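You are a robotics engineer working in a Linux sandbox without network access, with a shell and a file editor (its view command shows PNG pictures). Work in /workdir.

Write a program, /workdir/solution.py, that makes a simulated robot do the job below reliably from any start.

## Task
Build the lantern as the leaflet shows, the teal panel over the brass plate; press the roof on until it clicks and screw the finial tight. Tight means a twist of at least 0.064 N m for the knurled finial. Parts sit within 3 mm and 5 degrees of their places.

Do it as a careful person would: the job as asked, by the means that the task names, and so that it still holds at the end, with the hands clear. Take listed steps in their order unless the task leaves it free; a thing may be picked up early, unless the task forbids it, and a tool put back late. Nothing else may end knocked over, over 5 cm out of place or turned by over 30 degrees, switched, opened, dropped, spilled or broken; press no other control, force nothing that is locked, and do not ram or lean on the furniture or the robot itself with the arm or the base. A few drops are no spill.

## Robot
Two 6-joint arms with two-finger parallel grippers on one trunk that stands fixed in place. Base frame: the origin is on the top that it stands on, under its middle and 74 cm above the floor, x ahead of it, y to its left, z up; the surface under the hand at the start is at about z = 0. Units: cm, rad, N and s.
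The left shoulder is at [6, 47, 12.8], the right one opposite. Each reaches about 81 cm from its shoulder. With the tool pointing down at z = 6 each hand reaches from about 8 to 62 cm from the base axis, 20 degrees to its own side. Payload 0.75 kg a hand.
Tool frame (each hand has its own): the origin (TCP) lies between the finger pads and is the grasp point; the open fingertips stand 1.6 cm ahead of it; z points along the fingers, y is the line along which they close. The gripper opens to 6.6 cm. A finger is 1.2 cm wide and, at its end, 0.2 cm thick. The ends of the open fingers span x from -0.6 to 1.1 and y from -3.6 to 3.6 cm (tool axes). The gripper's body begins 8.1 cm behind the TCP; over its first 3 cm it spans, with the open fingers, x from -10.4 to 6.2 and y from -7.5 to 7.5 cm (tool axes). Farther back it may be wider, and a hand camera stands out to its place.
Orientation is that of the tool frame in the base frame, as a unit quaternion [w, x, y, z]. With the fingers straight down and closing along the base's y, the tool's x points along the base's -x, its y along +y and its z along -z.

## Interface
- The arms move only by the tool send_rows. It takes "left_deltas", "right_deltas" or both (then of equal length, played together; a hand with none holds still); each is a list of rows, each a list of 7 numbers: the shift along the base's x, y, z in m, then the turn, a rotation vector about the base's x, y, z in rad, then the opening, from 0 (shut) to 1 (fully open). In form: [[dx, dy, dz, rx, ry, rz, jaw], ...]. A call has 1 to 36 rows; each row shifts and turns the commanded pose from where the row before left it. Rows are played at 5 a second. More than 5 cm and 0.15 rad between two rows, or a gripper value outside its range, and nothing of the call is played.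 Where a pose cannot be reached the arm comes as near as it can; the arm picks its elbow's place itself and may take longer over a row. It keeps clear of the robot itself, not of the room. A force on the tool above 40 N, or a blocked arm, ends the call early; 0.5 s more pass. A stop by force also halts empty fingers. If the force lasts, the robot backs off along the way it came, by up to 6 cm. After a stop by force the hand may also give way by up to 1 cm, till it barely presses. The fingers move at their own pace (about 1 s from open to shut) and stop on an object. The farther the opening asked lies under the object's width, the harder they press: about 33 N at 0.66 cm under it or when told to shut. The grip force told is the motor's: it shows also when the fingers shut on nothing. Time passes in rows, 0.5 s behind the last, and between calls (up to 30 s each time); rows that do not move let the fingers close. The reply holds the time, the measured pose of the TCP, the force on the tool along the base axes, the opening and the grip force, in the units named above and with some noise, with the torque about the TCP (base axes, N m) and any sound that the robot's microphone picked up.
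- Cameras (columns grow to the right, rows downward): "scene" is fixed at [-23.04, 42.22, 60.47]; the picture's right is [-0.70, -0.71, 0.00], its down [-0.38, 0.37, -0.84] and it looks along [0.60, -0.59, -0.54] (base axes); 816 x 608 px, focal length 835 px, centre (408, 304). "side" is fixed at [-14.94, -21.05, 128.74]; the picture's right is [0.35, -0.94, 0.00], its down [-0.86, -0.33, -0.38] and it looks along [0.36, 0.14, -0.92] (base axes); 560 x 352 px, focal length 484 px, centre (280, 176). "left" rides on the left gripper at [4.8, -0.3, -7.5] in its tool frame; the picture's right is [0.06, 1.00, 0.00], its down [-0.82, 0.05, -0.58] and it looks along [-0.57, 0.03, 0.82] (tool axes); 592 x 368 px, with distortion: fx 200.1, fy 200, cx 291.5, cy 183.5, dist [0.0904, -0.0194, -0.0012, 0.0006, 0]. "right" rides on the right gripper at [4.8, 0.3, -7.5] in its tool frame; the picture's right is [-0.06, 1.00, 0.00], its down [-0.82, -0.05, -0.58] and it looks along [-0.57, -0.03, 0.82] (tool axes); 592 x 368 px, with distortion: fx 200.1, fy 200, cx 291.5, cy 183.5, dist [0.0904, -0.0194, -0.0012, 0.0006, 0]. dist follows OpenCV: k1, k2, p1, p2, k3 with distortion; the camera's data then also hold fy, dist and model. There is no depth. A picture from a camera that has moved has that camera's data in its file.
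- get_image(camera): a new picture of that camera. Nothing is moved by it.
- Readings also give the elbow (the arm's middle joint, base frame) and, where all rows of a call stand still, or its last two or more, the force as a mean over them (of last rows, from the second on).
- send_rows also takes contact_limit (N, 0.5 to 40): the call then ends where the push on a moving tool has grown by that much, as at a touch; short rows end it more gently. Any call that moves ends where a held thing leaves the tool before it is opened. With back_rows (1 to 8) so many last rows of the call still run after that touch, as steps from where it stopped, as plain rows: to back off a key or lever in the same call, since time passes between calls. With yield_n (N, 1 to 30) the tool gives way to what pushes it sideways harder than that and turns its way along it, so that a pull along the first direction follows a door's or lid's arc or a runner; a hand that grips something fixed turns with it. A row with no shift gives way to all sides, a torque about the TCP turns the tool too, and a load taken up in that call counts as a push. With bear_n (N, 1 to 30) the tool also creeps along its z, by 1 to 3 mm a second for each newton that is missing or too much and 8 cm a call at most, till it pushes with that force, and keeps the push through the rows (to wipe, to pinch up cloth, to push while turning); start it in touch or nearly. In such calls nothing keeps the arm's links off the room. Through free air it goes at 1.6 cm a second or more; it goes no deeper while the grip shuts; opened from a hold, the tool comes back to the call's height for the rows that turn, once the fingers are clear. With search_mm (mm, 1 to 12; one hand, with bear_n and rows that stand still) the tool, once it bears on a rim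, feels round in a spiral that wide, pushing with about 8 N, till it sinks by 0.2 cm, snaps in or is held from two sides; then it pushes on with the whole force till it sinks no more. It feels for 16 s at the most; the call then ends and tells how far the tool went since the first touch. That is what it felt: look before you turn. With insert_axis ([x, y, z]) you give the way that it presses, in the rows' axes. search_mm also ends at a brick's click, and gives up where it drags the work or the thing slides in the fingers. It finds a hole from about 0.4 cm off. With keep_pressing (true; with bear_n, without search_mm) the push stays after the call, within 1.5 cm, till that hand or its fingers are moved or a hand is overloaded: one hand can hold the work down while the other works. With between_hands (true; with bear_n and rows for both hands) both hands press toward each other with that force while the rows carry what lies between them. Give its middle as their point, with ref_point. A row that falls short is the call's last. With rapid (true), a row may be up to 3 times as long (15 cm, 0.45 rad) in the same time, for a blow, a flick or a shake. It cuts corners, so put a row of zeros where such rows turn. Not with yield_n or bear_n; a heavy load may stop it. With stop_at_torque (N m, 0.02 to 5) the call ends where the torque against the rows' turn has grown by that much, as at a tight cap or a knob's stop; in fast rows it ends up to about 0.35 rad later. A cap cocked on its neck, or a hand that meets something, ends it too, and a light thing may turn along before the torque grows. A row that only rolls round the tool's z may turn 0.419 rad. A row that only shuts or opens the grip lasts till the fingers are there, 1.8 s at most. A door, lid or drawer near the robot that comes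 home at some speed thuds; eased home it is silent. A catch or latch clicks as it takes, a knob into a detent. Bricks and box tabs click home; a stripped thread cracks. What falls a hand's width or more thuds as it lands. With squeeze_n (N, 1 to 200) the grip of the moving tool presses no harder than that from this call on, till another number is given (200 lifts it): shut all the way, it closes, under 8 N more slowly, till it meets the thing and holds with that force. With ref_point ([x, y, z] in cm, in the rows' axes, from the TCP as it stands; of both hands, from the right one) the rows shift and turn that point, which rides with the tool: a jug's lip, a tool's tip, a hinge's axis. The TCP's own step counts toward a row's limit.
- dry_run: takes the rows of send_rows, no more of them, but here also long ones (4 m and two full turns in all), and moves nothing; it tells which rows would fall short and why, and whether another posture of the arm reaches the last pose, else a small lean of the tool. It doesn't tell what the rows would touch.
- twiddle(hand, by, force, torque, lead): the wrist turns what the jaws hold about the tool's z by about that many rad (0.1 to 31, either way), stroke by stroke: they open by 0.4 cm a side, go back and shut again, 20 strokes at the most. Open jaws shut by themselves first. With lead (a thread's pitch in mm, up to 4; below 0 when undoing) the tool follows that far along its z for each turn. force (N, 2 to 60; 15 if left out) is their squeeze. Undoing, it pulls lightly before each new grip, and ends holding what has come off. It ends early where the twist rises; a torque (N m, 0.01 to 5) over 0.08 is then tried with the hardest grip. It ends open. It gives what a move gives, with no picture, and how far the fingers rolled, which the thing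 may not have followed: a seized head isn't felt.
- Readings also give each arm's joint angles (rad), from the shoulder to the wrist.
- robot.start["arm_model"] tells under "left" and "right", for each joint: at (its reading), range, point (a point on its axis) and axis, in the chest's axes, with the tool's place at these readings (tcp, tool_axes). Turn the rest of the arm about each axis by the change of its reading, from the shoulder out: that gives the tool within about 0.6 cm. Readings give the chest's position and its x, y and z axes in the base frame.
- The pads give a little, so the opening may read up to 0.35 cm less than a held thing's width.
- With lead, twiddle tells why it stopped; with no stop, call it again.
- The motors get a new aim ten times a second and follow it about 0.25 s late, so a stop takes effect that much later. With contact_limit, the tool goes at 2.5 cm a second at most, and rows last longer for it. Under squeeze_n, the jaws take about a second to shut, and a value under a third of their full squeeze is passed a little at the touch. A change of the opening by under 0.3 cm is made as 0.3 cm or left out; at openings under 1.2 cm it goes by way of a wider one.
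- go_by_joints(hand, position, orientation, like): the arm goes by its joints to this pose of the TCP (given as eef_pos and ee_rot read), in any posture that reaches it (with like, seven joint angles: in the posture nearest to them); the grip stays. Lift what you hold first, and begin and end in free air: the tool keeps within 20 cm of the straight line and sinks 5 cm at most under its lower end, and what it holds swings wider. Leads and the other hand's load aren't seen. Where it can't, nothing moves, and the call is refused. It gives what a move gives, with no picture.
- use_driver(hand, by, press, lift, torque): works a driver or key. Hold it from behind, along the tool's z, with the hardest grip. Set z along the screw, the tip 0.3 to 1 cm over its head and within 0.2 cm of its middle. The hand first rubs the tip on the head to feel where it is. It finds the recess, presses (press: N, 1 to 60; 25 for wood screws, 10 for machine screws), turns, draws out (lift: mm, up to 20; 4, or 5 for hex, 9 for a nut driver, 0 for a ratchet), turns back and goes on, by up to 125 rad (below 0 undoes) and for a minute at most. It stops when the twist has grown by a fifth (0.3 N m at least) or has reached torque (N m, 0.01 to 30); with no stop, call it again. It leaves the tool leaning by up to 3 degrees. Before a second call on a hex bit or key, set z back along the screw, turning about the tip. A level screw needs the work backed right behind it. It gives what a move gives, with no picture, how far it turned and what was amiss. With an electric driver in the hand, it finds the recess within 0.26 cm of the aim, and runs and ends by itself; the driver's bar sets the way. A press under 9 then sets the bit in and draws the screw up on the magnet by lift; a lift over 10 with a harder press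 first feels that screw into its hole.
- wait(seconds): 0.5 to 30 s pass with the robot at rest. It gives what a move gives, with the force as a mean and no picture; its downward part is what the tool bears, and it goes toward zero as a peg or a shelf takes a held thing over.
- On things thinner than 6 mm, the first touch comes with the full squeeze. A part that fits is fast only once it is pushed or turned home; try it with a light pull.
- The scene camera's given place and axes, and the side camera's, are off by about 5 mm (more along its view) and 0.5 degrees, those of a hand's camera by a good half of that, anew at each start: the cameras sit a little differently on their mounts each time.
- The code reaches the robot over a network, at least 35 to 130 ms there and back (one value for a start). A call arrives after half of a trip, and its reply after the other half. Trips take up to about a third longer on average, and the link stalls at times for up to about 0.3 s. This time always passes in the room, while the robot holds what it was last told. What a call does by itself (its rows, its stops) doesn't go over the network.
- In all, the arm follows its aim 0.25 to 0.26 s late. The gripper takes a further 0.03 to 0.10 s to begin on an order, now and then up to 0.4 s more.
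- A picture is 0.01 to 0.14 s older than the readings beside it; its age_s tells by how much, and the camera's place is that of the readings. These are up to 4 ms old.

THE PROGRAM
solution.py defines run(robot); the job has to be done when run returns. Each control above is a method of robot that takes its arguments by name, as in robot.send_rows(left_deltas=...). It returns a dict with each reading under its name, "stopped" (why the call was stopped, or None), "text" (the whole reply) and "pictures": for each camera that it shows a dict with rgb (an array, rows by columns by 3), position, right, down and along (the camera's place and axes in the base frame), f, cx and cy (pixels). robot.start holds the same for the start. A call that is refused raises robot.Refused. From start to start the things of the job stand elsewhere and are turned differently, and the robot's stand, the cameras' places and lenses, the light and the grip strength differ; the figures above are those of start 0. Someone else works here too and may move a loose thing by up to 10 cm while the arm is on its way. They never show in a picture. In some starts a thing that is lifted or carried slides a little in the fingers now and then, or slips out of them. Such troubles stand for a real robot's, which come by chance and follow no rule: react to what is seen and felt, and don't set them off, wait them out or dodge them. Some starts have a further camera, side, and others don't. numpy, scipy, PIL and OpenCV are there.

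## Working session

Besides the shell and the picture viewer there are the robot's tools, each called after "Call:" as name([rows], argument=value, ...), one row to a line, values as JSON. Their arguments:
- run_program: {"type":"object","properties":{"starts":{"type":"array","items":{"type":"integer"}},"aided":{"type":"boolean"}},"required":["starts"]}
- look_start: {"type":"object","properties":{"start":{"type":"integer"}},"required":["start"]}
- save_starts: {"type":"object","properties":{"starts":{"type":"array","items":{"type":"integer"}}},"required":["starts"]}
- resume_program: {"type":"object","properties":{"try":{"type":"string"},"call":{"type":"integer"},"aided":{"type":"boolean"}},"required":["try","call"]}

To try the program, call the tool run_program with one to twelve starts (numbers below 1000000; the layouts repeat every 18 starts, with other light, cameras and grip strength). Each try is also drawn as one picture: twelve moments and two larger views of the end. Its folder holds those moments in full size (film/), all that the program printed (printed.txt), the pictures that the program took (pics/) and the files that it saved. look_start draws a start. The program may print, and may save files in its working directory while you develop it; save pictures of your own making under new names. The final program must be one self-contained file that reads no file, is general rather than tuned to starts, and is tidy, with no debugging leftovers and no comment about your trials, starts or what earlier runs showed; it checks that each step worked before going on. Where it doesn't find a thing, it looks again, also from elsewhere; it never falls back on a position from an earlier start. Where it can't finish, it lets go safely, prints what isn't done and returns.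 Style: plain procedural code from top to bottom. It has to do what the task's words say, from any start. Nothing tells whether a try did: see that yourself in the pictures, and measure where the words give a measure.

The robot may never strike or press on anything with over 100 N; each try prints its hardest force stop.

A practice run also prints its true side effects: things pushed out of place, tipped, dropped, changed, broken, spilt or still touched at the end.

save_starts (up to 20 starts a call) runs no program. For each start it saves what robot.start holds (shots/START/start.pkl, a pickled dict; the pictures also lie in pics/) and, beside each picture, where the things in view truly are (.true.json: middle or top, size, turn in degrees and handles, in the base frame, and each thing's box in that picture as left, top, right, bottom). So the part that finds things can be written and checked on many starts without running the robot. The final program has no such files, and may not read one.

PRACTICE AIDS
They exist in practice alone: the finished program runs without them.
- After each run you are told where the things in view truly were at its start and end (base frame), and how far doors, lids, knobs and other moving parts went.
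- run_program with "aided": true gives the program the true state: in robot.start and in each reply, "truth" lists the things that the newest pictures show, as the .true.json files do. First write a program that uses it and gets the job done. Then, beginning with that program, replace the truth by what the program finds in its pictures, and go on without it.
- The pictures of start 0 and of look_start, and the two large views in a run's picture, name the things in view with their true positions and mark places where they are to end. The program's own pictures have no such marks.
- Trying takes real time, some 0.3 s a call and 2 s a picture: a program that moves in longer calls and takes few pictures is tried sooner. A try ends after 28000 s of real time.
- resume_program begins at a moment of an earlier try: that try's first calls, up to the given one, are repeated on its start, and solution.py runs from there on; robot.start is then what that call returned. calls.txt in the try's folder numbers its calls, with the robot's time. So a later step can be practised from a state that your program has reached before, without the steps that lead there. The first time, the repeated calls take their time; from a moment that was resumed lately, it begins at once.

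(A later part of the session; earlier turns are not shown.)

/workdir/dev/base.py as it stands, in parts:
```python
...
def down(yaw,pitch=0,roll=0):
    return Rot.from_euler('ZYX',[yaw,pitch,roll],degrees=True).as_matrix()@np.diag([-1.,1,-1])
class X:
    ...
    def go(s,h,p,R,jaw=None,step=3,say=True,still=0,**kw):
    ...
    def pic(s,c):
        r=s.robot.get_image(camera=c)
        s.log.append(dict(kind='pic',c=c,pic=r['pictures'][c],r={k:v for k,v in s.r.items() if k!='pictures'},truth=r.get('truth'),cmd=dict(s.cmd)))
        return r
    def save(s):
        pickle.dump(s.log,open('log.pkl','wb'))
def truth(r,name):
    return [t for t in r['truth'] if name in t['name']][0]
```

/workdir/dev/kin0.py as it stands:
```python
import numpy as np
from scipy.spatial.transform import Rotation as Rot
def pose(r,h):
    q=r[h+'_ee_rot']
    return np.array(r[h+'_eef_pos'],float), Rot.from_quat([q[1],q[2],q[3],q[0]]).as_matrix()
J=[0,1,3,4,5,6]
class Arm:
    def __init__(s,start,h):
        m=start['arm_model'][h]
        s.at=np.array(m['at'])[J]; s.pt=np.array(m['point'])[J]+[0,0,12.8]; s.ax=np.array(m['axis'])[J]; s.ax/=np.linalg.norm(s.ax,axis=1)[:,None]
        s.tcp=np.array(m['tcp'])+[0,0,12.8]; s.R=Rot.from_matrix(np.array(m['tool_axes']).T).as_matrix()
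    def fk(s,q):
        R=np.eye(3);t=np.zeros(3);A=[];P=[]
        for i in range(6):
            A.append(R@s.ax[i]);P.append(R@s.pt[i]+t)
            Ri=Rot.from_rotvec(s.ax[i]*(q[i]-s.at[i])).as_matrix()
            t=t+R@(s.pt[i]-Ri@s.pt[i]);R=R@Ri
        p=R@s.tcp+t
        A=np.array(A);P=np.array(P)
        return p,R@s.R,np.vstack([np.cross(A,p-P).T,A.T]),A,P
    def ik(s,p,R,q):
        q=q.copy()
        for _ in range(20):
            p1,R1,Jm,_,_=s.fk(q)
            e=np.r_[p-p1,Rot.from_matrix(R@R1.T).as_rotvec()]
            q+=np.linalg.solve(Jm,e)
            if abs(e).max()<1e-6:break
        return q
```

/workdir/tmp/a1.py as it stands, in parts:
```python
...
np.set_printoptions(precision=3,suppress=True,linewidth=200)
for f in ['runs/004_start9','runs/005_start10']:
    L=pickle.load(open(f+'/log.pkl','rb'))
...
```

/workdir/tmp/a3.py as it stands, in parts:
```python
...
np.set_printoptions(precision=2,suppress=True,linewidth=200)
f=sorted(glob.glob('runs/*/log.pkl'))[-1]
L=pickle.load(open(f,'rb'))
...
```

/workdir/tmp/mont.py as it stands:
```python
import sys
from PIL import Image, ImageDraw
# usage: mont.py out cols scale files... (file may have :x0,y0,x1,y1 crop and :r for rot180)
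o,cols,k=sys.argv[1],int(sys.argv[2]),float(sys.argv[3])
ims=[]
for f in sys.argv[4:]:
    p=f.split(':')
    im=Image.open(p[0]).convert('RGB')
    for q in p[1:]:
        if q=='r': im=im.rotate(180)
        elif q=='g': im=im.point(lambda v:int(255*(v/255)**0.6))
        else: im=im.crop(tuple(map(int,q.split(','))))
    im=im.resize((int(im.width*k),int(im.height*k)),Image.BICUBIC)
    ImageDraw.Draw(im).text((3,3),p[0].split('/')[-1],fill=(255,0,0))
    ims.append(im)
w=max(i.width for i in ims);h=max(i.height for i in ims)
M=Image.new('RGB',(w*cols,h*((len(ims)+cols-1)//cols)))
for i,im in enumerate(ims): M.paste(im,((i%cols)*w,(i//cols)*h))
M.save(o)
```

```bash
cd /workdir
cat > dev/vis0.py <<'E'
import numpy as np, cv2
from scipy.spatial import ConvexHull
from scipy.spatial.transform import Rotation
from scipy.ndimage import gaussian_filter1d

def pose(position=(0,0,0), rotation=np.eye(3)):
    T=np.eye(4); T[:3,:3]=rotation; T[:3,3]=position; return T
def turn(x=0,y=0,z=0):
    return Rotation.from_rotvec([x,y,z],degrees=True).as_matrix()
def step(d):
    return pose(d[:3],Rotation.from_rotvec(d[3:]).as_matrix())
def gap(A,B):
    D=np.linalg.solve(A,B); return np.r_[D[:3,3],Rotation.from_matrix(D[:3,:3]).as_rotvec()]
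def apply(T,P): return P@T[:3,:3].T+T[:3,3]
inv=np.linalg.inv
def unit(v): return v/np.linalg.norm(v,axis=-1,keepdims=True)
def cam_pose(p):
    return pose(p['position'],Rotation.from_matrix(np.array([p['right'],p['down'],p['along']]).T).as_matrix())
def project(p,P):
    z=np.maximum(P[...,2],0.5); x=P[...,0]/z; y=P[...,1]/z
    k1,k2,p1,p2,k3=p.get('dist',np.zeros(5))
    r2=x*x+y*y; s=np.minimum(r2,3.0); g=1+s*(k1+s*(k2+s*k3))
    return np.stack([p['f']*(x*g+2*p1*x*y+p2*(r2+2*x*x))+p['cx'],p.get('fy',p['f'])*(y*g+p1*(r2+2*y*y)+2*p2*x*y)+p['cy']],-1)
def rays(p,uv):
    uv=np.asarray(uv,float); f=np.array([p['f'],p.get('fy',p['f'])])
    d=np.concatenate([(uv-[p['cx'],p['cy']])/f,np.ones(uv.shape[:-1]+(1,))],-1)
    for _ in range(8): d[...,:2]+=0.9*(uv-project(p,d))/f
    return d
def box(x0,x1,y0,y1,z0,z1):
    return np.array([[x,y,z] for x in(x0,x1) for y in(y0,y1) for z in(z0,z1)],float)
def solid(V,spacing=0.25):
    H=ConvexHull(V); P=[];T=[];N=[]
    for i,(tri,nb) in enumerate(zip(H.simplices,H.neighbors)):
        for k,j in enumerate(nb):
            if j>i and H.equations[i,:3]@H.equations[j,:3]<0.9999:
                a,b=V[np.delete(tri,k)]; n=max(1,int(round(np.linalg.norm(b-a)/spacing)))
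                for s in (np.arange(n)+0.5)/n:
                    P.append(a+s*(b-a));T.append(unit(b-a));N.append([H.equations[i,:3],H.equations[j,:3]])
    return dict(planes=np.unique(np.round(H.equations,5),axis=0),P=np.array(P),T=np.array(T),N=np.array(N))
def entry(planes,o,D):
    den=D@planes[:,:3].T; num=-(planes[:,:3]@o+planes[:,3])
    t=num/np.where(abs(den)<1e-9,1e-9,den)
    t0=np.where(den<0,t,-np.inf).max(-1); t1=np.where(den>=0,t,np.inf).min(-1)
    return np.where((t0<t1)&(t1>0),t0,np.inf)
def sample(img,uv):
    uv=uv.astype(np.float32)
    return cv2.remap(img,uv[...,0],uv[...,1],cv2.INTER_LINEAR,borderMode=cv2.BORDER_REPLICATE)
E
cat > tmp/b1.py <<'E'
import sys;sys.path.insert(0,'dev')
from vis0 import *
import pickle
np.set_printoptions(precision=3,suppress=True,linewidth=200)
dims=dict(b=4.4,hb=1.2,po=4.1,pi=2.6,H=9.6,R=2.25,r=0.2,zr=1.3,bias=0.0,rb=0.0)
def model(d):
    S=[solid(box(-d['b'],d['b'],-d['b'],d['b'],0,d['hb']))]
    for sx in(-1,1):
        for sy in(-1,1): S.append(solid(box(sx*d['pi'],sx*d['po'],sy*d['pi'],sy*d['po'],d['hb'],d['H'])))
    return S
def fingers(p):
    m=np.zeros((368,592),np.uint8)
    cv2.fillPoly(m,[np.array([[0,178],[234,130],[242,165],[175,368],[0,368]]),np.array([[592,160],[356,122],[350,160],[430,368],[592,368]])],1)
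    return m
def contour(p,X,S,d):
    o=inv(X)[:3,3]
    P=np.vstack([s['P'] for s in S]);T=np.vstack([s['T'] for s in S]);N=np.vstack([s['N'] for s in S])
    f=np.einsum('nkj,nj->nk',N,o-P); k=f[:,0]*f[:,1]<0
    top=(abs(P[:,2]-d['H'])<1e-6); k&=~(top&(abs(P[:,:2]).max(1)<d['po']-1e-6))
    k&=~((abs(P[:,2]-d['hb'])<1e-6)&(abs(P[:,:2]).max(1)<d['b']-1e-6))
    k&=~((P[:,2]>d['H']-0.4)&~top&(abs(P[:,:2]).min(1)<d['pi']+1e-6))
    P,T,N=P[k],T[k],N[k]
    n=unit(np.cross(T,P-o)); n*=np.sign((n*N.sum(1)).sum(1))[:,None]
    dist=np.linalg.norm(P-o,axis=1,keepdims=True)
    k=np.ones(len(P),bool)
    for e in(0.3,2,4):
        D=P+n*dist*e/p['f']-o
        for s in S:k&=np.isinf(entry(s['planes'],o,D))
    P,T,n=P[k],T[k],n[k]
    dP={}
    for nm in('b','po','pi'):
        dP[nm]=np.c_[np.sign(P[:,:2])*(abs(abs(P[:,:2])-d[nm])<1e-6),np.zeros(len(P))]
    for nm in('hb','H'): dP[nm]=np.c_[np.zeros((len(P),2)),abs(P[:,2]-d[nm])<1e-6]
    a=np.arange(40)*np.pi/20; rad=np.c_[np.cos(a),np.sin(a),0*a]; rad=np.vstack([rad,rad]);C=rad*d['R']+[0,0,d['zr']]; Tr=np.cross([0,0,1],rad)
    nr=unit(np.cross(Tr,C-o))*np.repeat([1,-1],40)[:,None]; Pr=C+nr*d['r']
    k=np.ones(80,bool)
    for e in(-0.3,0,0.3):
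        for s in S[1:]:k&=np.isinf(entry(s['planes'],o,Pr+nr*e-o))
    m=k.sum();n0=len(P)
    for nm in dP:dP[nm]=np.vstack([dP[nm],np.zeros((m,3))])
    dP['R']=np.vstack([np.zeros((n0,3)),rad[k]]);dP['r']=np.vstack([np.zeros((n0,3)),nr[k]]);dP['zr']=np.vstack([np.zeros((n0,3)),np.tile([0,0,1],(m,1))])
    return np.vstack([P,Pr[k]]),np.vstack([T,Tr[k]]),np.vstack([n,nr[k]]),np.r_[np.ones(n0),-np.ones(m)],dP
def measure(p,X,S,d,Rg):
    P,T,n,pol,dP=contour(p,X,S,d)
    uv=project(p,apply(X,P)); t=unit(project(p,apply(X,P+T*0.01))-uv); m=t[:,::-1]*[1,-1]
    m*=np.sign(((project(p,apply(X,P+n*0.01))-uv)*m).sum(1))[:,None]
    k=(uv[:,0]>4)&(uv[:,0]<588)&(uv[:,1]>4)&(uv[:,1]<364)&(apply(X,P)[:,2]>1)
    k&=sample(p['mask'],uv[None])[0]==0
    P,uv,m,t,pol=P[k],uv[k],m[k],t[k],pol[k];dP={a:b[k] for a,b in dP.items()}
    s=np.arange(-Rg-3,Rg+3.01,0.25)
    prof=sum(sample(p['L'],uv[:,None]+s[None,:,None]*m[:,None]+e*t[:,None]) for e in(-1,0,1))/3
    g=gaussian_filter1d(prof,3,axis=1,order=1)*4*pol[:,None]
    sc=g*np.exp(-0.5*(s/Rg)**2)*(abs(s)<=Rg)
    i=sc.argmax(1); ar=np.arange(len(i))
    for _ in range(4): i=np.clip(i+(g[ar,i+1]>g[ar,i])-1*(g[ar,i-1]>g[ar,i]),1,len(s)-2)
    a,b,c=g[ar,i-1],g[ar,i],g[ar,i+1]
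    r=s[i]+0.25*np.clip(0.5*(a-c)/np.minimum(a-2*b+c,-1e-6),-1,1)
    w=np.clip(b/15,0,1)**2
    Jm=np.stack([((project(p,apply(X@step(e*1e-4),P))-uv)*m).sum(1)/1e-4 for e in np.eye(6)],1)
    Jd={a:((project(p,apply(X,P+b*1e-3))-uv)*m).sum(1)/1e-3 for a,b in dP.items()}
    Jd['bias']=1.0*(pol>0);Jd['rb']=1.0*(pol<0)
    r=r-d['bias']*(pol>0)-d['rb']*(pol<0)
    return r,w,Jm,Jd,uv,m
def fit(p,X,S,d,sched):
    for Rg in sched:
        r,w,Jm,_,uv,m=measure(p,X,S,d,Rg)
        dl=np.zeros(6)
        for it in range(6):
            e=r-Jm@dl; W=w/(1+(e/max(0.4,Rg*0.5*0.6**it))**2)
            dl=np.linalg.solve(Jm.T@(Jm*W[:,None])+np.diag([.1,.1,.1,50,50,50])*Rg**2,Jm.T@(W*r))
        X=X@step(dl)
    return X,(abs(e)<0.7).mean(),len(e)
if __name__=='__main__':
    V=[]
    for f in ['runs/004_start9','runs/005_start10']:
        L=pickle.load(open(f+'/log.pkl','rb'))
        for e in L:
            if e['kind']=='pic' and e['c']==('right' if '004' in f else 'left') and e['r'][e['c']+'_width']>6:
                p=e['pic'];p['L']=p['rgb'].astype(np.float32)@np.float32([.45,.45,.1]);p['mask']=fingers(p)
                t=[t for t in e['truth'] if 'frame' in t['name']]
                if not t:continue
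                W=pose([*t[0]['centre'][:2],0],turn(z=t[0]['yaw']))
                V.append(dict(p=p,W=W,X=inv(cam_pose(p))@W,r=e['r'],c=e['c']))
    S=model(dims)
    for v in V:
        v['X'],v['q'],v['n']=fit(v['p'],v['X'],S,dims,[16,16,12,8,6,4,3,2,2])
        print(v['c'],round(v['q'],2),v['n'])
    names=['hb','po','pi','H','R','r','zr','bias','rb']
    for it in range(5):
        H=np.eye(len(names))*1e-3;g=np.zeros(len(names))
        for v in V:
            if v['q']<0.5 or v['n']<150:continue
            r,w,Jm,Jd,_,_=measure(v['p'],v['X'],S,dims,2); W=w/(1+(r/0.4)**2)
            A=np.c_[Jm,np.stack([Jd[n] for n in names],1)]; M=A.T@(A*W[:,None]); b=A.T@(W*r)
            K=M[6:,:6]@inv(M[:6,:6]); H+=M[6:,6:]-K@M[:6,6:]; g+=b[6:]-K@b[:6]
        for n,x in zip(names,np.linalg.solve(H,g)):dims[n]+=x
        S=model(dims)
        for v in V: v['X'],v['q'],v['n']=fit(v['p'],v['X'],S,dims,[3,2,2])
        print({k:round(float(x),3) for k,x in dims.items()})
    print(np.sqrt(np.diag(inv(H)))*0.3)
    for v in V:
        Ct=v['W']@inv(v['X']);Cr=cam_pose(v['p'])
        print(v['c'],round(v['q'],2),v['n'],Ct[:3,3]-Cr[:3,3],np.degrees(Rotation.from_matrix(Ct[:3,:3]@Cr[:3,:3].T).as_rotvec()))
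    pickle.dump((V,dims),open('tmp/V.pkl','wb'))
E
python3 tmp/b1.py | tail -36
```

```text
left 0.68 305
left 0.56 354
{'b': 4.4, 'hb': 1.586, 'po': 4.044, 'pi': 2.626, 'H': 9.746, 'R': 2.121, 'r': 0.146, 'zr': 1.944, 'bias': -0.18, 'rb': 0.329}
{'b': 4.4, 'hb': 1.68, 'po': 4.021, 'pi': 2.608, 'H': 9.722, 'R': 2.107, 'r': 0.143, 'zr': 2.067, 'bias': -0.335, 'rb': 0.382}
{'b': 4.4, 'hb': 1.673, 'po': 4.012, 'pi': 2.602, 'H': 9.707, 'R': 2.103, 'r': 0.142, 'zr': 2.077, 'bias': -0.358, 'rb': 0.393}
{'b': 4.4, 'hb': 1.639, 'po': 4.008, 'pi': 2.599, 'H': 9.675, 'R': 2.101, 'r': 0.142, 'zr': 2.054, 'bias': -0.362, 'rb': 0.395}
{'b': 4.4, 'hb': 1.612, 'po': 4.005, 'pi': 2.598, 'H': 9.651, 'R': 2.1, 'r': 0.142, 'zr': 2.033, 'bias': -0.365, 'rb': 0.394}
[0.034 0.002 0.002 0.032 0.001 0.003 0.031 0.02  0.036]
right 0.98 335 [ 0.205 -0.319  0.226] [-0.312  0.03  -0.435]
right 0.92 117 [ 0.155 -0.27   0.284] [-0.168 -0.136 -0.59 ]
right 0.91 22 [ 0.357 -0.181 -0.556] [-0.556  0.586 -0.625]
right 0.99 286 [ 0.29  -0.155  0.275] [-0.365  0.168 -0.46 ]
right 1.0 180 [ 0.284 -0.161  0.278] [-0.179  0.439 -0.386]
right 1.0 340 [0.259 0.048 0.281] [-0.488  0.372 -0.468]
right 1.0 180 [0.271 0.053 0.285] [-0.448  0.667 -0.214]
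right 1.0 33 [ 0.173 -0.04   0.569] [-0.401  0.276 -0.58 ]
right 0.98 275 [ 0.033 -0.332  0.203] [-0.554 -0.083 -0.47 ]
right 0.97 145 [ 0.01  -0.3    0.263] [-0.387 -0.381 -0.567]
right 0.99 327 [-0.142 -0.242  0.197] [-0.766 -0.101 -0.441]
right 1.0 85 [-0.092 -0.273  0.175] [-0.709 -0.397 -0.588]
right 0.95 22 [-0.138 -0.235 -0.121] [-0.585 -0.14  -0.292]
right 1.0 214 [-0.166 -0.128  0.177] [-0.84  -0.038 -0.468]
right 1.0 32 [-0.032  0.115  0.139] [-2.345  0.434 -0.293]
right 1.0 343 [ 0.32  -0.269  0.242] [-0.399  0.096 -0.501]
left 0.97 310 [-0.511 -0.651  0.024] [-1.707  0.222 -0.084]
left 0.99 313 [-0.56  -0.636  0.034] [-1.737  0.252 -0.027]
left 0.99 350 [-0.468 -0.651 -0.022] [-1.823  0.21  -0.121]
left 0.97 356 [-0.307 -0.616  0.082] [-1.805  0.354  0.001]
left 0.97 310 [-0.202 -0.395  0.067] [-2.     0.25  -0.138]
left 0.95 331 [-0.245 -0.419  0.107] [-1.999  0.504 -0.038]
left 0.95 287 [-0.254 -0.383  0.127] [-2.023  0.493  0.059]
left 0.98 346 [-0.512 -0.641 -0.026] [-1.814  0.274 -0.2  ]
left 0.99 331 [-0.736 -0.566 -0.11 ] [-1.756  0.072  0.13 ]
left 0.97 348 [-0.756 -0.317 -0.202] [-1.976 -0.203 -0.105]
left 0.98 301 [-0.822 -0.372 -0.22 ] [-1.859  0.114 -0.024]
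left 0.98 353 [-0.777 -0.361 -0.213] [-1.966 -0.078  0.038]
```

```bash
cd /workdir; cat > tmp/b2.py <<'E'
import sys;sys.path.insert(0,'dev');sys.path.insert(0,'tmp')
from b1 import *
V,dims=pickle.load(open('tmp/V.pkl','rb'))
def rect(v,o,a,b,n=600,g=0.6):
    s=np.linspace(0,1,n); P=np.array(o)+s[None,:,None]*np.array(a)+s[:,None,None]*np.array(b)
    im=cv2.remap(v['p']['rgb'],*np.moveaxis(project(v['p'],apply(v['X'],P)).astype(np.float32),-1,0),cv2.INTER_CUBIC)
    im=(np.clip((im/150.)**g,0,1)*255).astype(np.uint8)
    for i in range(21):
        k=int(i*n/20);L=14 if i%5==0 else 6
        im[:L,min(k,n-1)]=(255,0,0);im[min(k,n-1),:L]=(255,0,0)
    return im
H=dims['H'];out=[]
for i in [2,7,4,6,9,11]:
    v=V[i]
    if v['n']<50:
        u=V[i-2];v['X']=inv(cam_pose(v['p']))@cam_pose(u['p'])@u['X'];v['X']=fit(v['p'],v['X'],model(dims),dims,[3,2,2,2])[0]
    best=None
    for sx in(-1,1):
        for sy in(-1,1):
            P=apply(v['X'],np.array([sx*3.3,sy*3.3,H]));uv=project(v['p'],P)
            if 10<uv[1]<150 and (best is None or P[2]<best[0]):best=(P[2],sx,sy)
    _,sx,sy=best
    print(i,best,inv(v['X'])[:3,3]*[sx,sy,1])
    out.append(rect(v,[sx*2.3,sy*2.3,H],[sx*2,0,0],[0,sy*2,0]))
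cv2.imwrite('tmp/a.png',np.vstack([np.hstack(out[:3]),np.hstack(out[3:])])[...,::-1])
E
python3 tmp/b2.py
```

```text
2 (np.float64(5.026235461595384), 1, -1) [ 3.024  3.477 15.705]
7 (np.float64(5.402988008624766), 1, 1) [ 2.995  2.923 15.906]
4 (np.float64(8.661082054832548), 1, 1) [-0.858 -0.264 18.158]
6 (np.float64(9.886539973187205), 1, 1) [-0.591 -0.781 18.145]
9 (np.float64(8.700873229870119), 1, -1) [ 0.075 -0.656 18.863]
11 (np.float64(10.183575090248187), -1, -1) [-0.638 -0.285 19.375]
```

View /workdir/tmp/a.png

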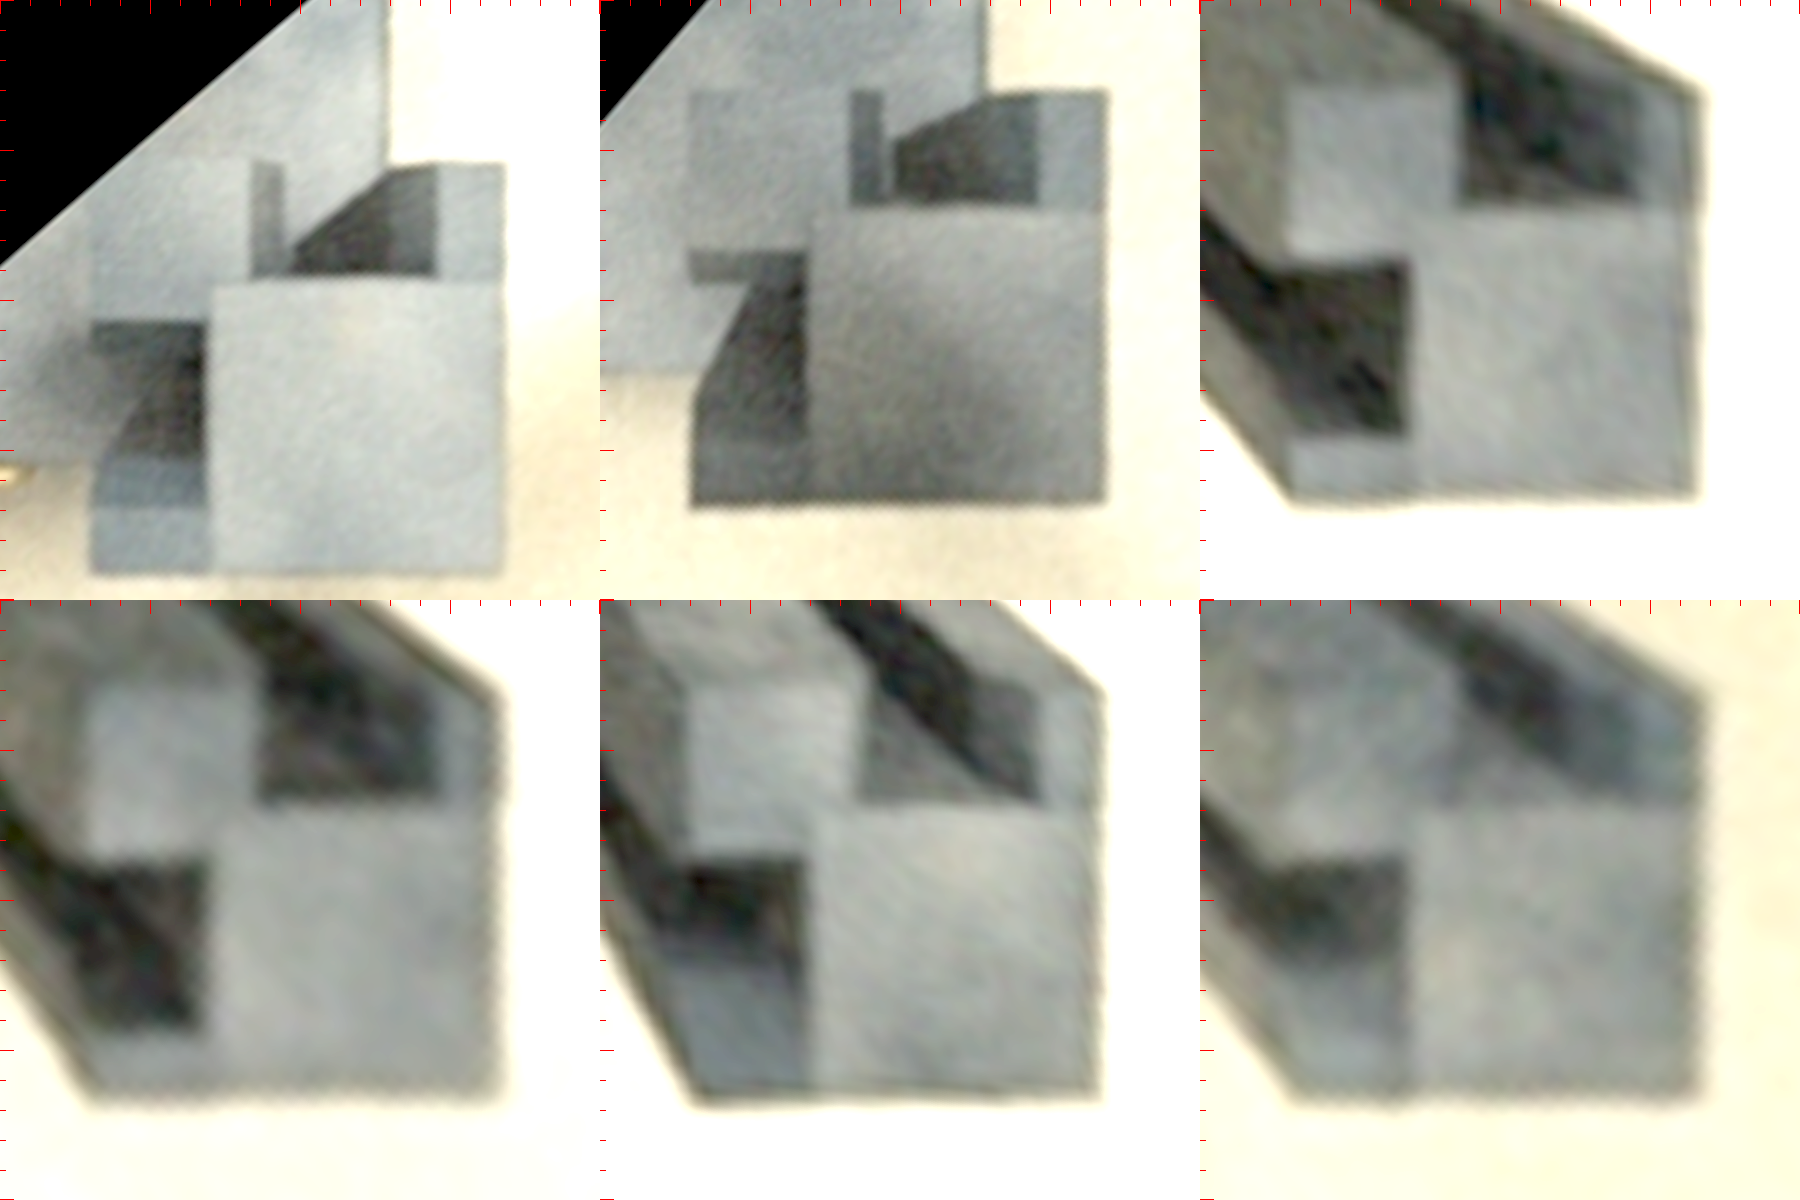

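```bash
cd /workdir
cat > dev/e5.py <<'E'
def run(robot):
    x=X(robot)
    def exact(h,p,R,n=2):
        x.go(h,p,R,say=False)
        for i in range(n):
            e=np.array(p)-pose(x.r,h)[0]
            x.go(h,x.cmd[h][0]+e,R,say=False)
    def look(h,obj,R,d):
        p=np.array(obj)-R@np.array([4.8-0.1*d,0,-7.5+d])
        x.go(h,p,R,still=2); x.pic(h)
    x.go('right',[24,-28,24],down(0))
    c=truth(robot.start,'pink'); yaw=c['yaw']; c=np.array(c['centre'])
    x.go('left',[*c[:2],15],down(yaw),jaw=0.45);x.pic('left')
    exact('left',[*c[:2],11],down(yaw));x.pic('left')
    x.go('left',x.cmd['left'][0]+[0,0,-2.5],down(yaw),step=1);x.pic('left')
    x.go('left',x.cmd['left'][0],down(yaw),jaw=0,still=3);x.pic('left')
    x.go('left',x.cmd['left'][0]+[0,0,6],down(yaw),step=1);x.pic('left')
    x.go('left',[26,6,24],down(yaw),step=2);x.pic('left')
    x.go('left',[26,6,24],down(0),step=2);x.pic('left')
    look('right',[26,6,18],down(90,-70),15)
    look('right',[26,6,17],down(90,-80),13)
    x.pic('scene')
    x.go('right',[24,-15,24],down(90,-70))
    x.go('left',[26,6,24],down(-180),step=2)
    look('right',[26,6,17],down(90,-80),13)
    x.go('right',[24,-28,24],down(0))
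    x.go('left',[26,20,26],down(-90),step=2)
    c=truth(robot.start,'roof'); yaw=c['yaw']+90; c=np.array(c['centre'])
    x.go('right',[*c[:2],12],down(yaw),jaw=0.7);x.pic('right')
    exact('right',[*c[:2],8],down(yaw));x.pic('right')
    x.go('right',x.cmd['right'][0]+[0,0,-2.5],down(yaw),step=1);x.pic('right')
    x.go('right',x.cmd['right'][0],down(yaw),jaw=0,still=3);x.pic('right')
    x.go('right',x.cmd['right'][0]+[0,0,10],down(yaw),step=1);x.pic('right')
    x.go('right',[26,-8,22],down(90,0),step=2);x.pic('right')
    x.go('right',[26,-8,22],down(90,-70),step=2);x.pic('right')
    look('left',[20,-5.5,21],down(-90,-20),24)
    x.go('right',[26,-8,22],down(90,-100),step=2);x.pic('left');x.pic('scene')
    x.save()
E
cat dev/base.py dev/e5.py > solution.py
```

```text
(no output)
```

Call:
run_program(starts=[9], aided=true)

```text
start 9: the program ran to its end; ended at 60 s after 49 calls; force stops 0; side effects: lan pink is still touched; lan roof is still touched; picture: runs/007_start9/film.png
truly, at the start (base frame, cm): lantern frame middle [26.4, -7.3, 4.8], turned 46.0 degrees; teal lantern panel middle [36.9, 23.3, 4.5], turned -96.0 degrees; pink lantern panel middle [26.6, 24.3, 4.5], turned -96.0 degrees; brown lantern panel middle [41.6, 22.8, 4.5], turned -96.0 degrees; gold lantern panel middle [31.6, 23.8, 4.5], turned -96.0 degrees; battery candle middle [27.5, -28.6, 3.9], turned -88.0 degrees; lantern roof middle [37.7, -35.2, 3.2], turned -88.0 degrees; knurled finial middle [27.3, -37.6, 2.1], turned -88.0 degrees; panel tray middle [34.2, 23.5, 0.9], turned -96.0 degrees; lantern tray middle [33.2, -34.4, 0.6], turned -88.0 degrees; fretwork lantern leaflet middle [60.0, -9.7, 13.3], turned -89.0 degrees
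truly, at the end (base frame, cm): lantern frame middle [26.4, -7.3, 4.8], turned 46.0 degrees; teal lantern panel middle [36.1, 23.7, 4.5], turned -95.0 degrees; pink lantern panel middle [20.5, -0.4, 32.0], turned -89.0 degrees; brown lantern panel middle [40.7, 23.3, 4.5], turned -95.0 degrees; gold lantern panel middle [30.7, 24.2, 4.5], turned -95.0 degrees; battery candle middle [27.5, -28.6, 3.9], turned -88.0 degrees; lantern roof middle [25.8, -5.2, 23.6], turned 1.0 degrees; knurled finial middle [27.3, -37.6, 2.1], turned -88.0 degrees; lantern tray middle [33.2, -34.4, 0.6], turned -88.0 degrees; fretwork lantern leaflet middle [60.0, -9.7, 13.3], turned -89.0 degrees; panel tray middle [33.4, 24.0, 0.9], turned -95.0 degrees
right t 1.6 goal [ 24. -28.  24.] err [0.13 0.39 0.08] [-0.11  0.    0.11] None [5.6, 8.7, 3.4] 6.61 0.0
left t 4.5 goal [26.6 24.3 15. ] err [-0.05  0.    0.18] [0.61 2.4  0.16] None [6.4, -8.1, 1.7] 3.0 0.1
left t 8.2 goal [26.83 24.12  7.53] err [-0.23  0.23  1.06] [-0.58  1.33 -0.  ] None [0.6, 0.0, 4.5] 3.0 0.0
left t 10.4 goal [26.83 24.12  7.53] err [-0.13  0.24  0.94] [-0.67  1.09 -0.49] None [2.2, -0.7, 5.0] 0.2 32.6
left t 12.4 goal [26.83 24.12 13.53] err [-0.24  0.41 -0.22] [ 0.87  2.63 -0.16] None [-0.4, -1.2, -6.5] 0.17 33.3
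left t 15.2 goal [26.  6. 24.] err [-0.17  0.3   0.52] [-0.    1.54 -0.  ] None [-5.9, 13.3, -7.1] 0.17 33.1
left t 18.2 goal [26.  6. 24.] err [ 0.   -0.07  0.18] [ 0.   -0.23 -0.46] None [2.1, -3.6, 2.6] 0.17 33.2
right t 22.0 goal [26.    0.08 23.67] err [-0.23 -0.13 -0.17] [-0.28  0.61  0.82] None [-7.3, -7.3, -0.9] 6.61 0.1
right t 23.4 goal [26.    1.19 21.4 ] err [0.07 0.01 0.52] [0.31 0.22 0.5 ] None [1.2, 1.3, 4.4] 6.61 0.0
right t 25.3 goal [ 24. -15.  24.] err [ 0.02  0.32 -0.21] [-0.1   1.2   0.54] None [6.4, 6.9, 0.7] 6.61 0.0
left t 30.5 goal [26.  6. 24.] err [-0.03  0.09  0.48] [1.83 1.26 0.46] None [0.2, 0.7, 1.9] 0.17 33.0
right t 32.6 goal [26.    1.19 21.4 ] err [-0.12 -0.31 -0.1 ] [-0.21  0.65  0.86] None [-4.6, -10.1, 0.5] 6.61 0.0
right t 36.2 goal [ 24. -28.  24.] err [-0.19  0.02  0.33] [ 0.69 -0.8   0.69] None [-6.0, -5.2, -7.0] 6.61 0.1
left t 39.4 goal [26. 20. 26.] err [-0.05 -0.3  -0.03] [ 0.81  2.27 -0.49] None [5.7, -9.8, 5.0] 0.17 32.9
right t 41.3 goal [ 37.7 -35.2  12. ] err [-0.6  -0.02  0.47] [ 0.45  0.24 -0.17] None [-9.0, -3.8, -1.4] 4.59 0.0
right t 45.0 goal [ 37.66 -35.35   4.64] err [-0.07  0.09  0.83] [ 0.7  -0.68 -0.17] None [3.4, 1.0, 5.0] 4.59 0.1
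right t 46.8 goal [ 37.66 -35.35   4.64] err [-0.07  0.01  0.73] [ 0.7  -0.56 -0.05] None [-2.9, -0.3, 5.3] 2.07 32.6
right t 49.4 goal [ 37.66 -35.35  14.64] err [-0.34 -0.02 -0.78] [-0.03  1.72  0.06] None [0.0, 0.7, -8.7] 2.04 33.2
right t 53.2 goal [26. -8. 22.] err [ 0.12 -0.26  0.15] [ 0.32  1.13 -0.65] None [-6.1, -12.0, -8.0] 2.07 33.1
right t 55.8 goal [26. -8. 22.] err [ 0.12  0.09 -0.32] [-0.62  0.76  1.03] None [5.0, 7.0, -0.4] 2.07 33.0
left t 58.1 goal [20.   -2.11 37.33] err [ 0.74  2.95 -0.9 ] [ 2.67  0.85 -0.31] None [-2.0, 5.5, -3.9] 0.17 32.5
right t 59.5 goal [26. -8. 22.] err [ 0.02 -0.01  0.56] [-0.24 -0.32  1.01] None [1.3, 1.4, 4.5] 2.07 33.2
```

```bash
cd /workdir; P=runs/007_start9/pics; L=($(ls $P/*left.png)); F=($(ls $P/*right.png)); echo ${#L[@]} ${#F[@]}; python3 tmp/mont.py tmp/b.png 4 1.5 ${L[1]}:146,0,446,300 ${L[2]}:146,0,446,300 ${L[3]}:146,0,446,300 ${L[4]}:146,0,446,300 ${L[5]}:146,0,446,300 ${L[6]}:146,0,446,300 ${F[2]}:146,0,446,300 ${F[3]}:146,0,446,300 ${F[5]}:146,0,446,300 ${F[7]}:146,0,446,300 ${L[8]}:146,0,446,300 ${L[9]}:146,0,446,300; python3 - <<'E'
import pickle
for e in pickle.load(open('/workdir/runs/007_start9/log.pkl','rb')):
    if e['kind']=='pic': print(e['r']['t'],e['c'],[(t['name'][:10],t['centre'],t['tilt']) for t in e['truth'] if 'panel tray' in t['name'] or 'pink l' in t['name']])
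E
```

```text
10 11
4.5 left [('pink lante', [26.6, 24.3, 4.5], 2), ('panel tray', [34.2, 23.5, 0.9], 0)]
7.0 left [('pink lante', [26.6, 24.3, 4.5], 2), ('panel tray', [34.2, 23.5, 0.9], 0)]
8.2 left [('pink lante', [26.6, 24.3, 4.5], 2), ('panel tray', [34.2, 23.5, 0.9], 0)]
10.4 left [('pink lante', [26.5, 24.3, 4.5], 0), ('panel tray', [34.0, 23.6, 0.9], 0)]
12.4 left [('pink lante', [26.2, 24.6, 9.4], 4), ('panel tray', [33.4, 24.0, 0.9], 0)]
15.2 left [('pink lante', [25.5, 6.4, 20.5], 3), ('panel tray', [33.4, 24.0, 0.9], 0)]
18.2 left [('pink lante', [25.7, 6.0, 20.1], 3), ('panel tray', [33.4, 24.0, 0.9], 0)]
22.0 right [('pink lante', [25.7, 6.0, 19.5], 4), ('panel tray', [33.4, 24.0, 0.9], 0)]
23.4 right [('pink lante', [25.7, 6.0, 19.5], 4), ('panel tray', [33.4, 24.0, 0.9], 0)]
23.4 scene [('pink lante', [25.7, 6.0, 19.5], 4), ('panel tray', [33.4, 24.0, 0.9], 0)]
32.6 right [('pink lante', [25.8, 6.3, 19.8], 1), ('panel tray', [33.4, 24.0, 0.9], 0)]
41.3 right [('pink lante', [25.5, 19.9, 21.3], 4), ('panel tray', [33.4, 24.0, 0.9], 0)]
43.8 right [('pink lante', [25.5, 19.9, 21.3], 4), ('panel tray', [33.4, 24.0, 0.9], 0)]
45.0 right [('pink lante', [25.5, 19.9, 21.3], 4), ('panel tray', [33.4, 24.0, 0.9], 0)]
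46.8 right [('pink lante', [25.5, 19.9, 21.4], 4), ('panel tray', [33.4, 24.0, 0.9], 0)]
49.4 right [('pink lante', [25.5, 19.9, 21.4], 4), ('panel tray', [33.4, 24.0, 0.9], 0)]
53.2 right [('pink lante', [25.5, 20.0, 21.4], 4), ('panel tray', [33.4, 24.0, 0.9], 0)]
55.8 right [('pink lante', [25.5, 20.0, 21.4], 4), ('panel tray', [33.4, 24.0, 0.9], 0)]
58.1 left [('pink lante', [20.5, -0.3, 32.0], 16), ('panel tray', [33.4, 24.0, 0.9], 0)]
59.5 left [('pink lante', [20.5, -0.4, 32.0], 16), ('panel tray', [33.4, 24.0, 0.9], 0)]
59.5 scene [('pink lante', [20.5, -0.4, 32.0], 16), ('panel tray', [33.4, 24.0, 0.9], 0)]
```

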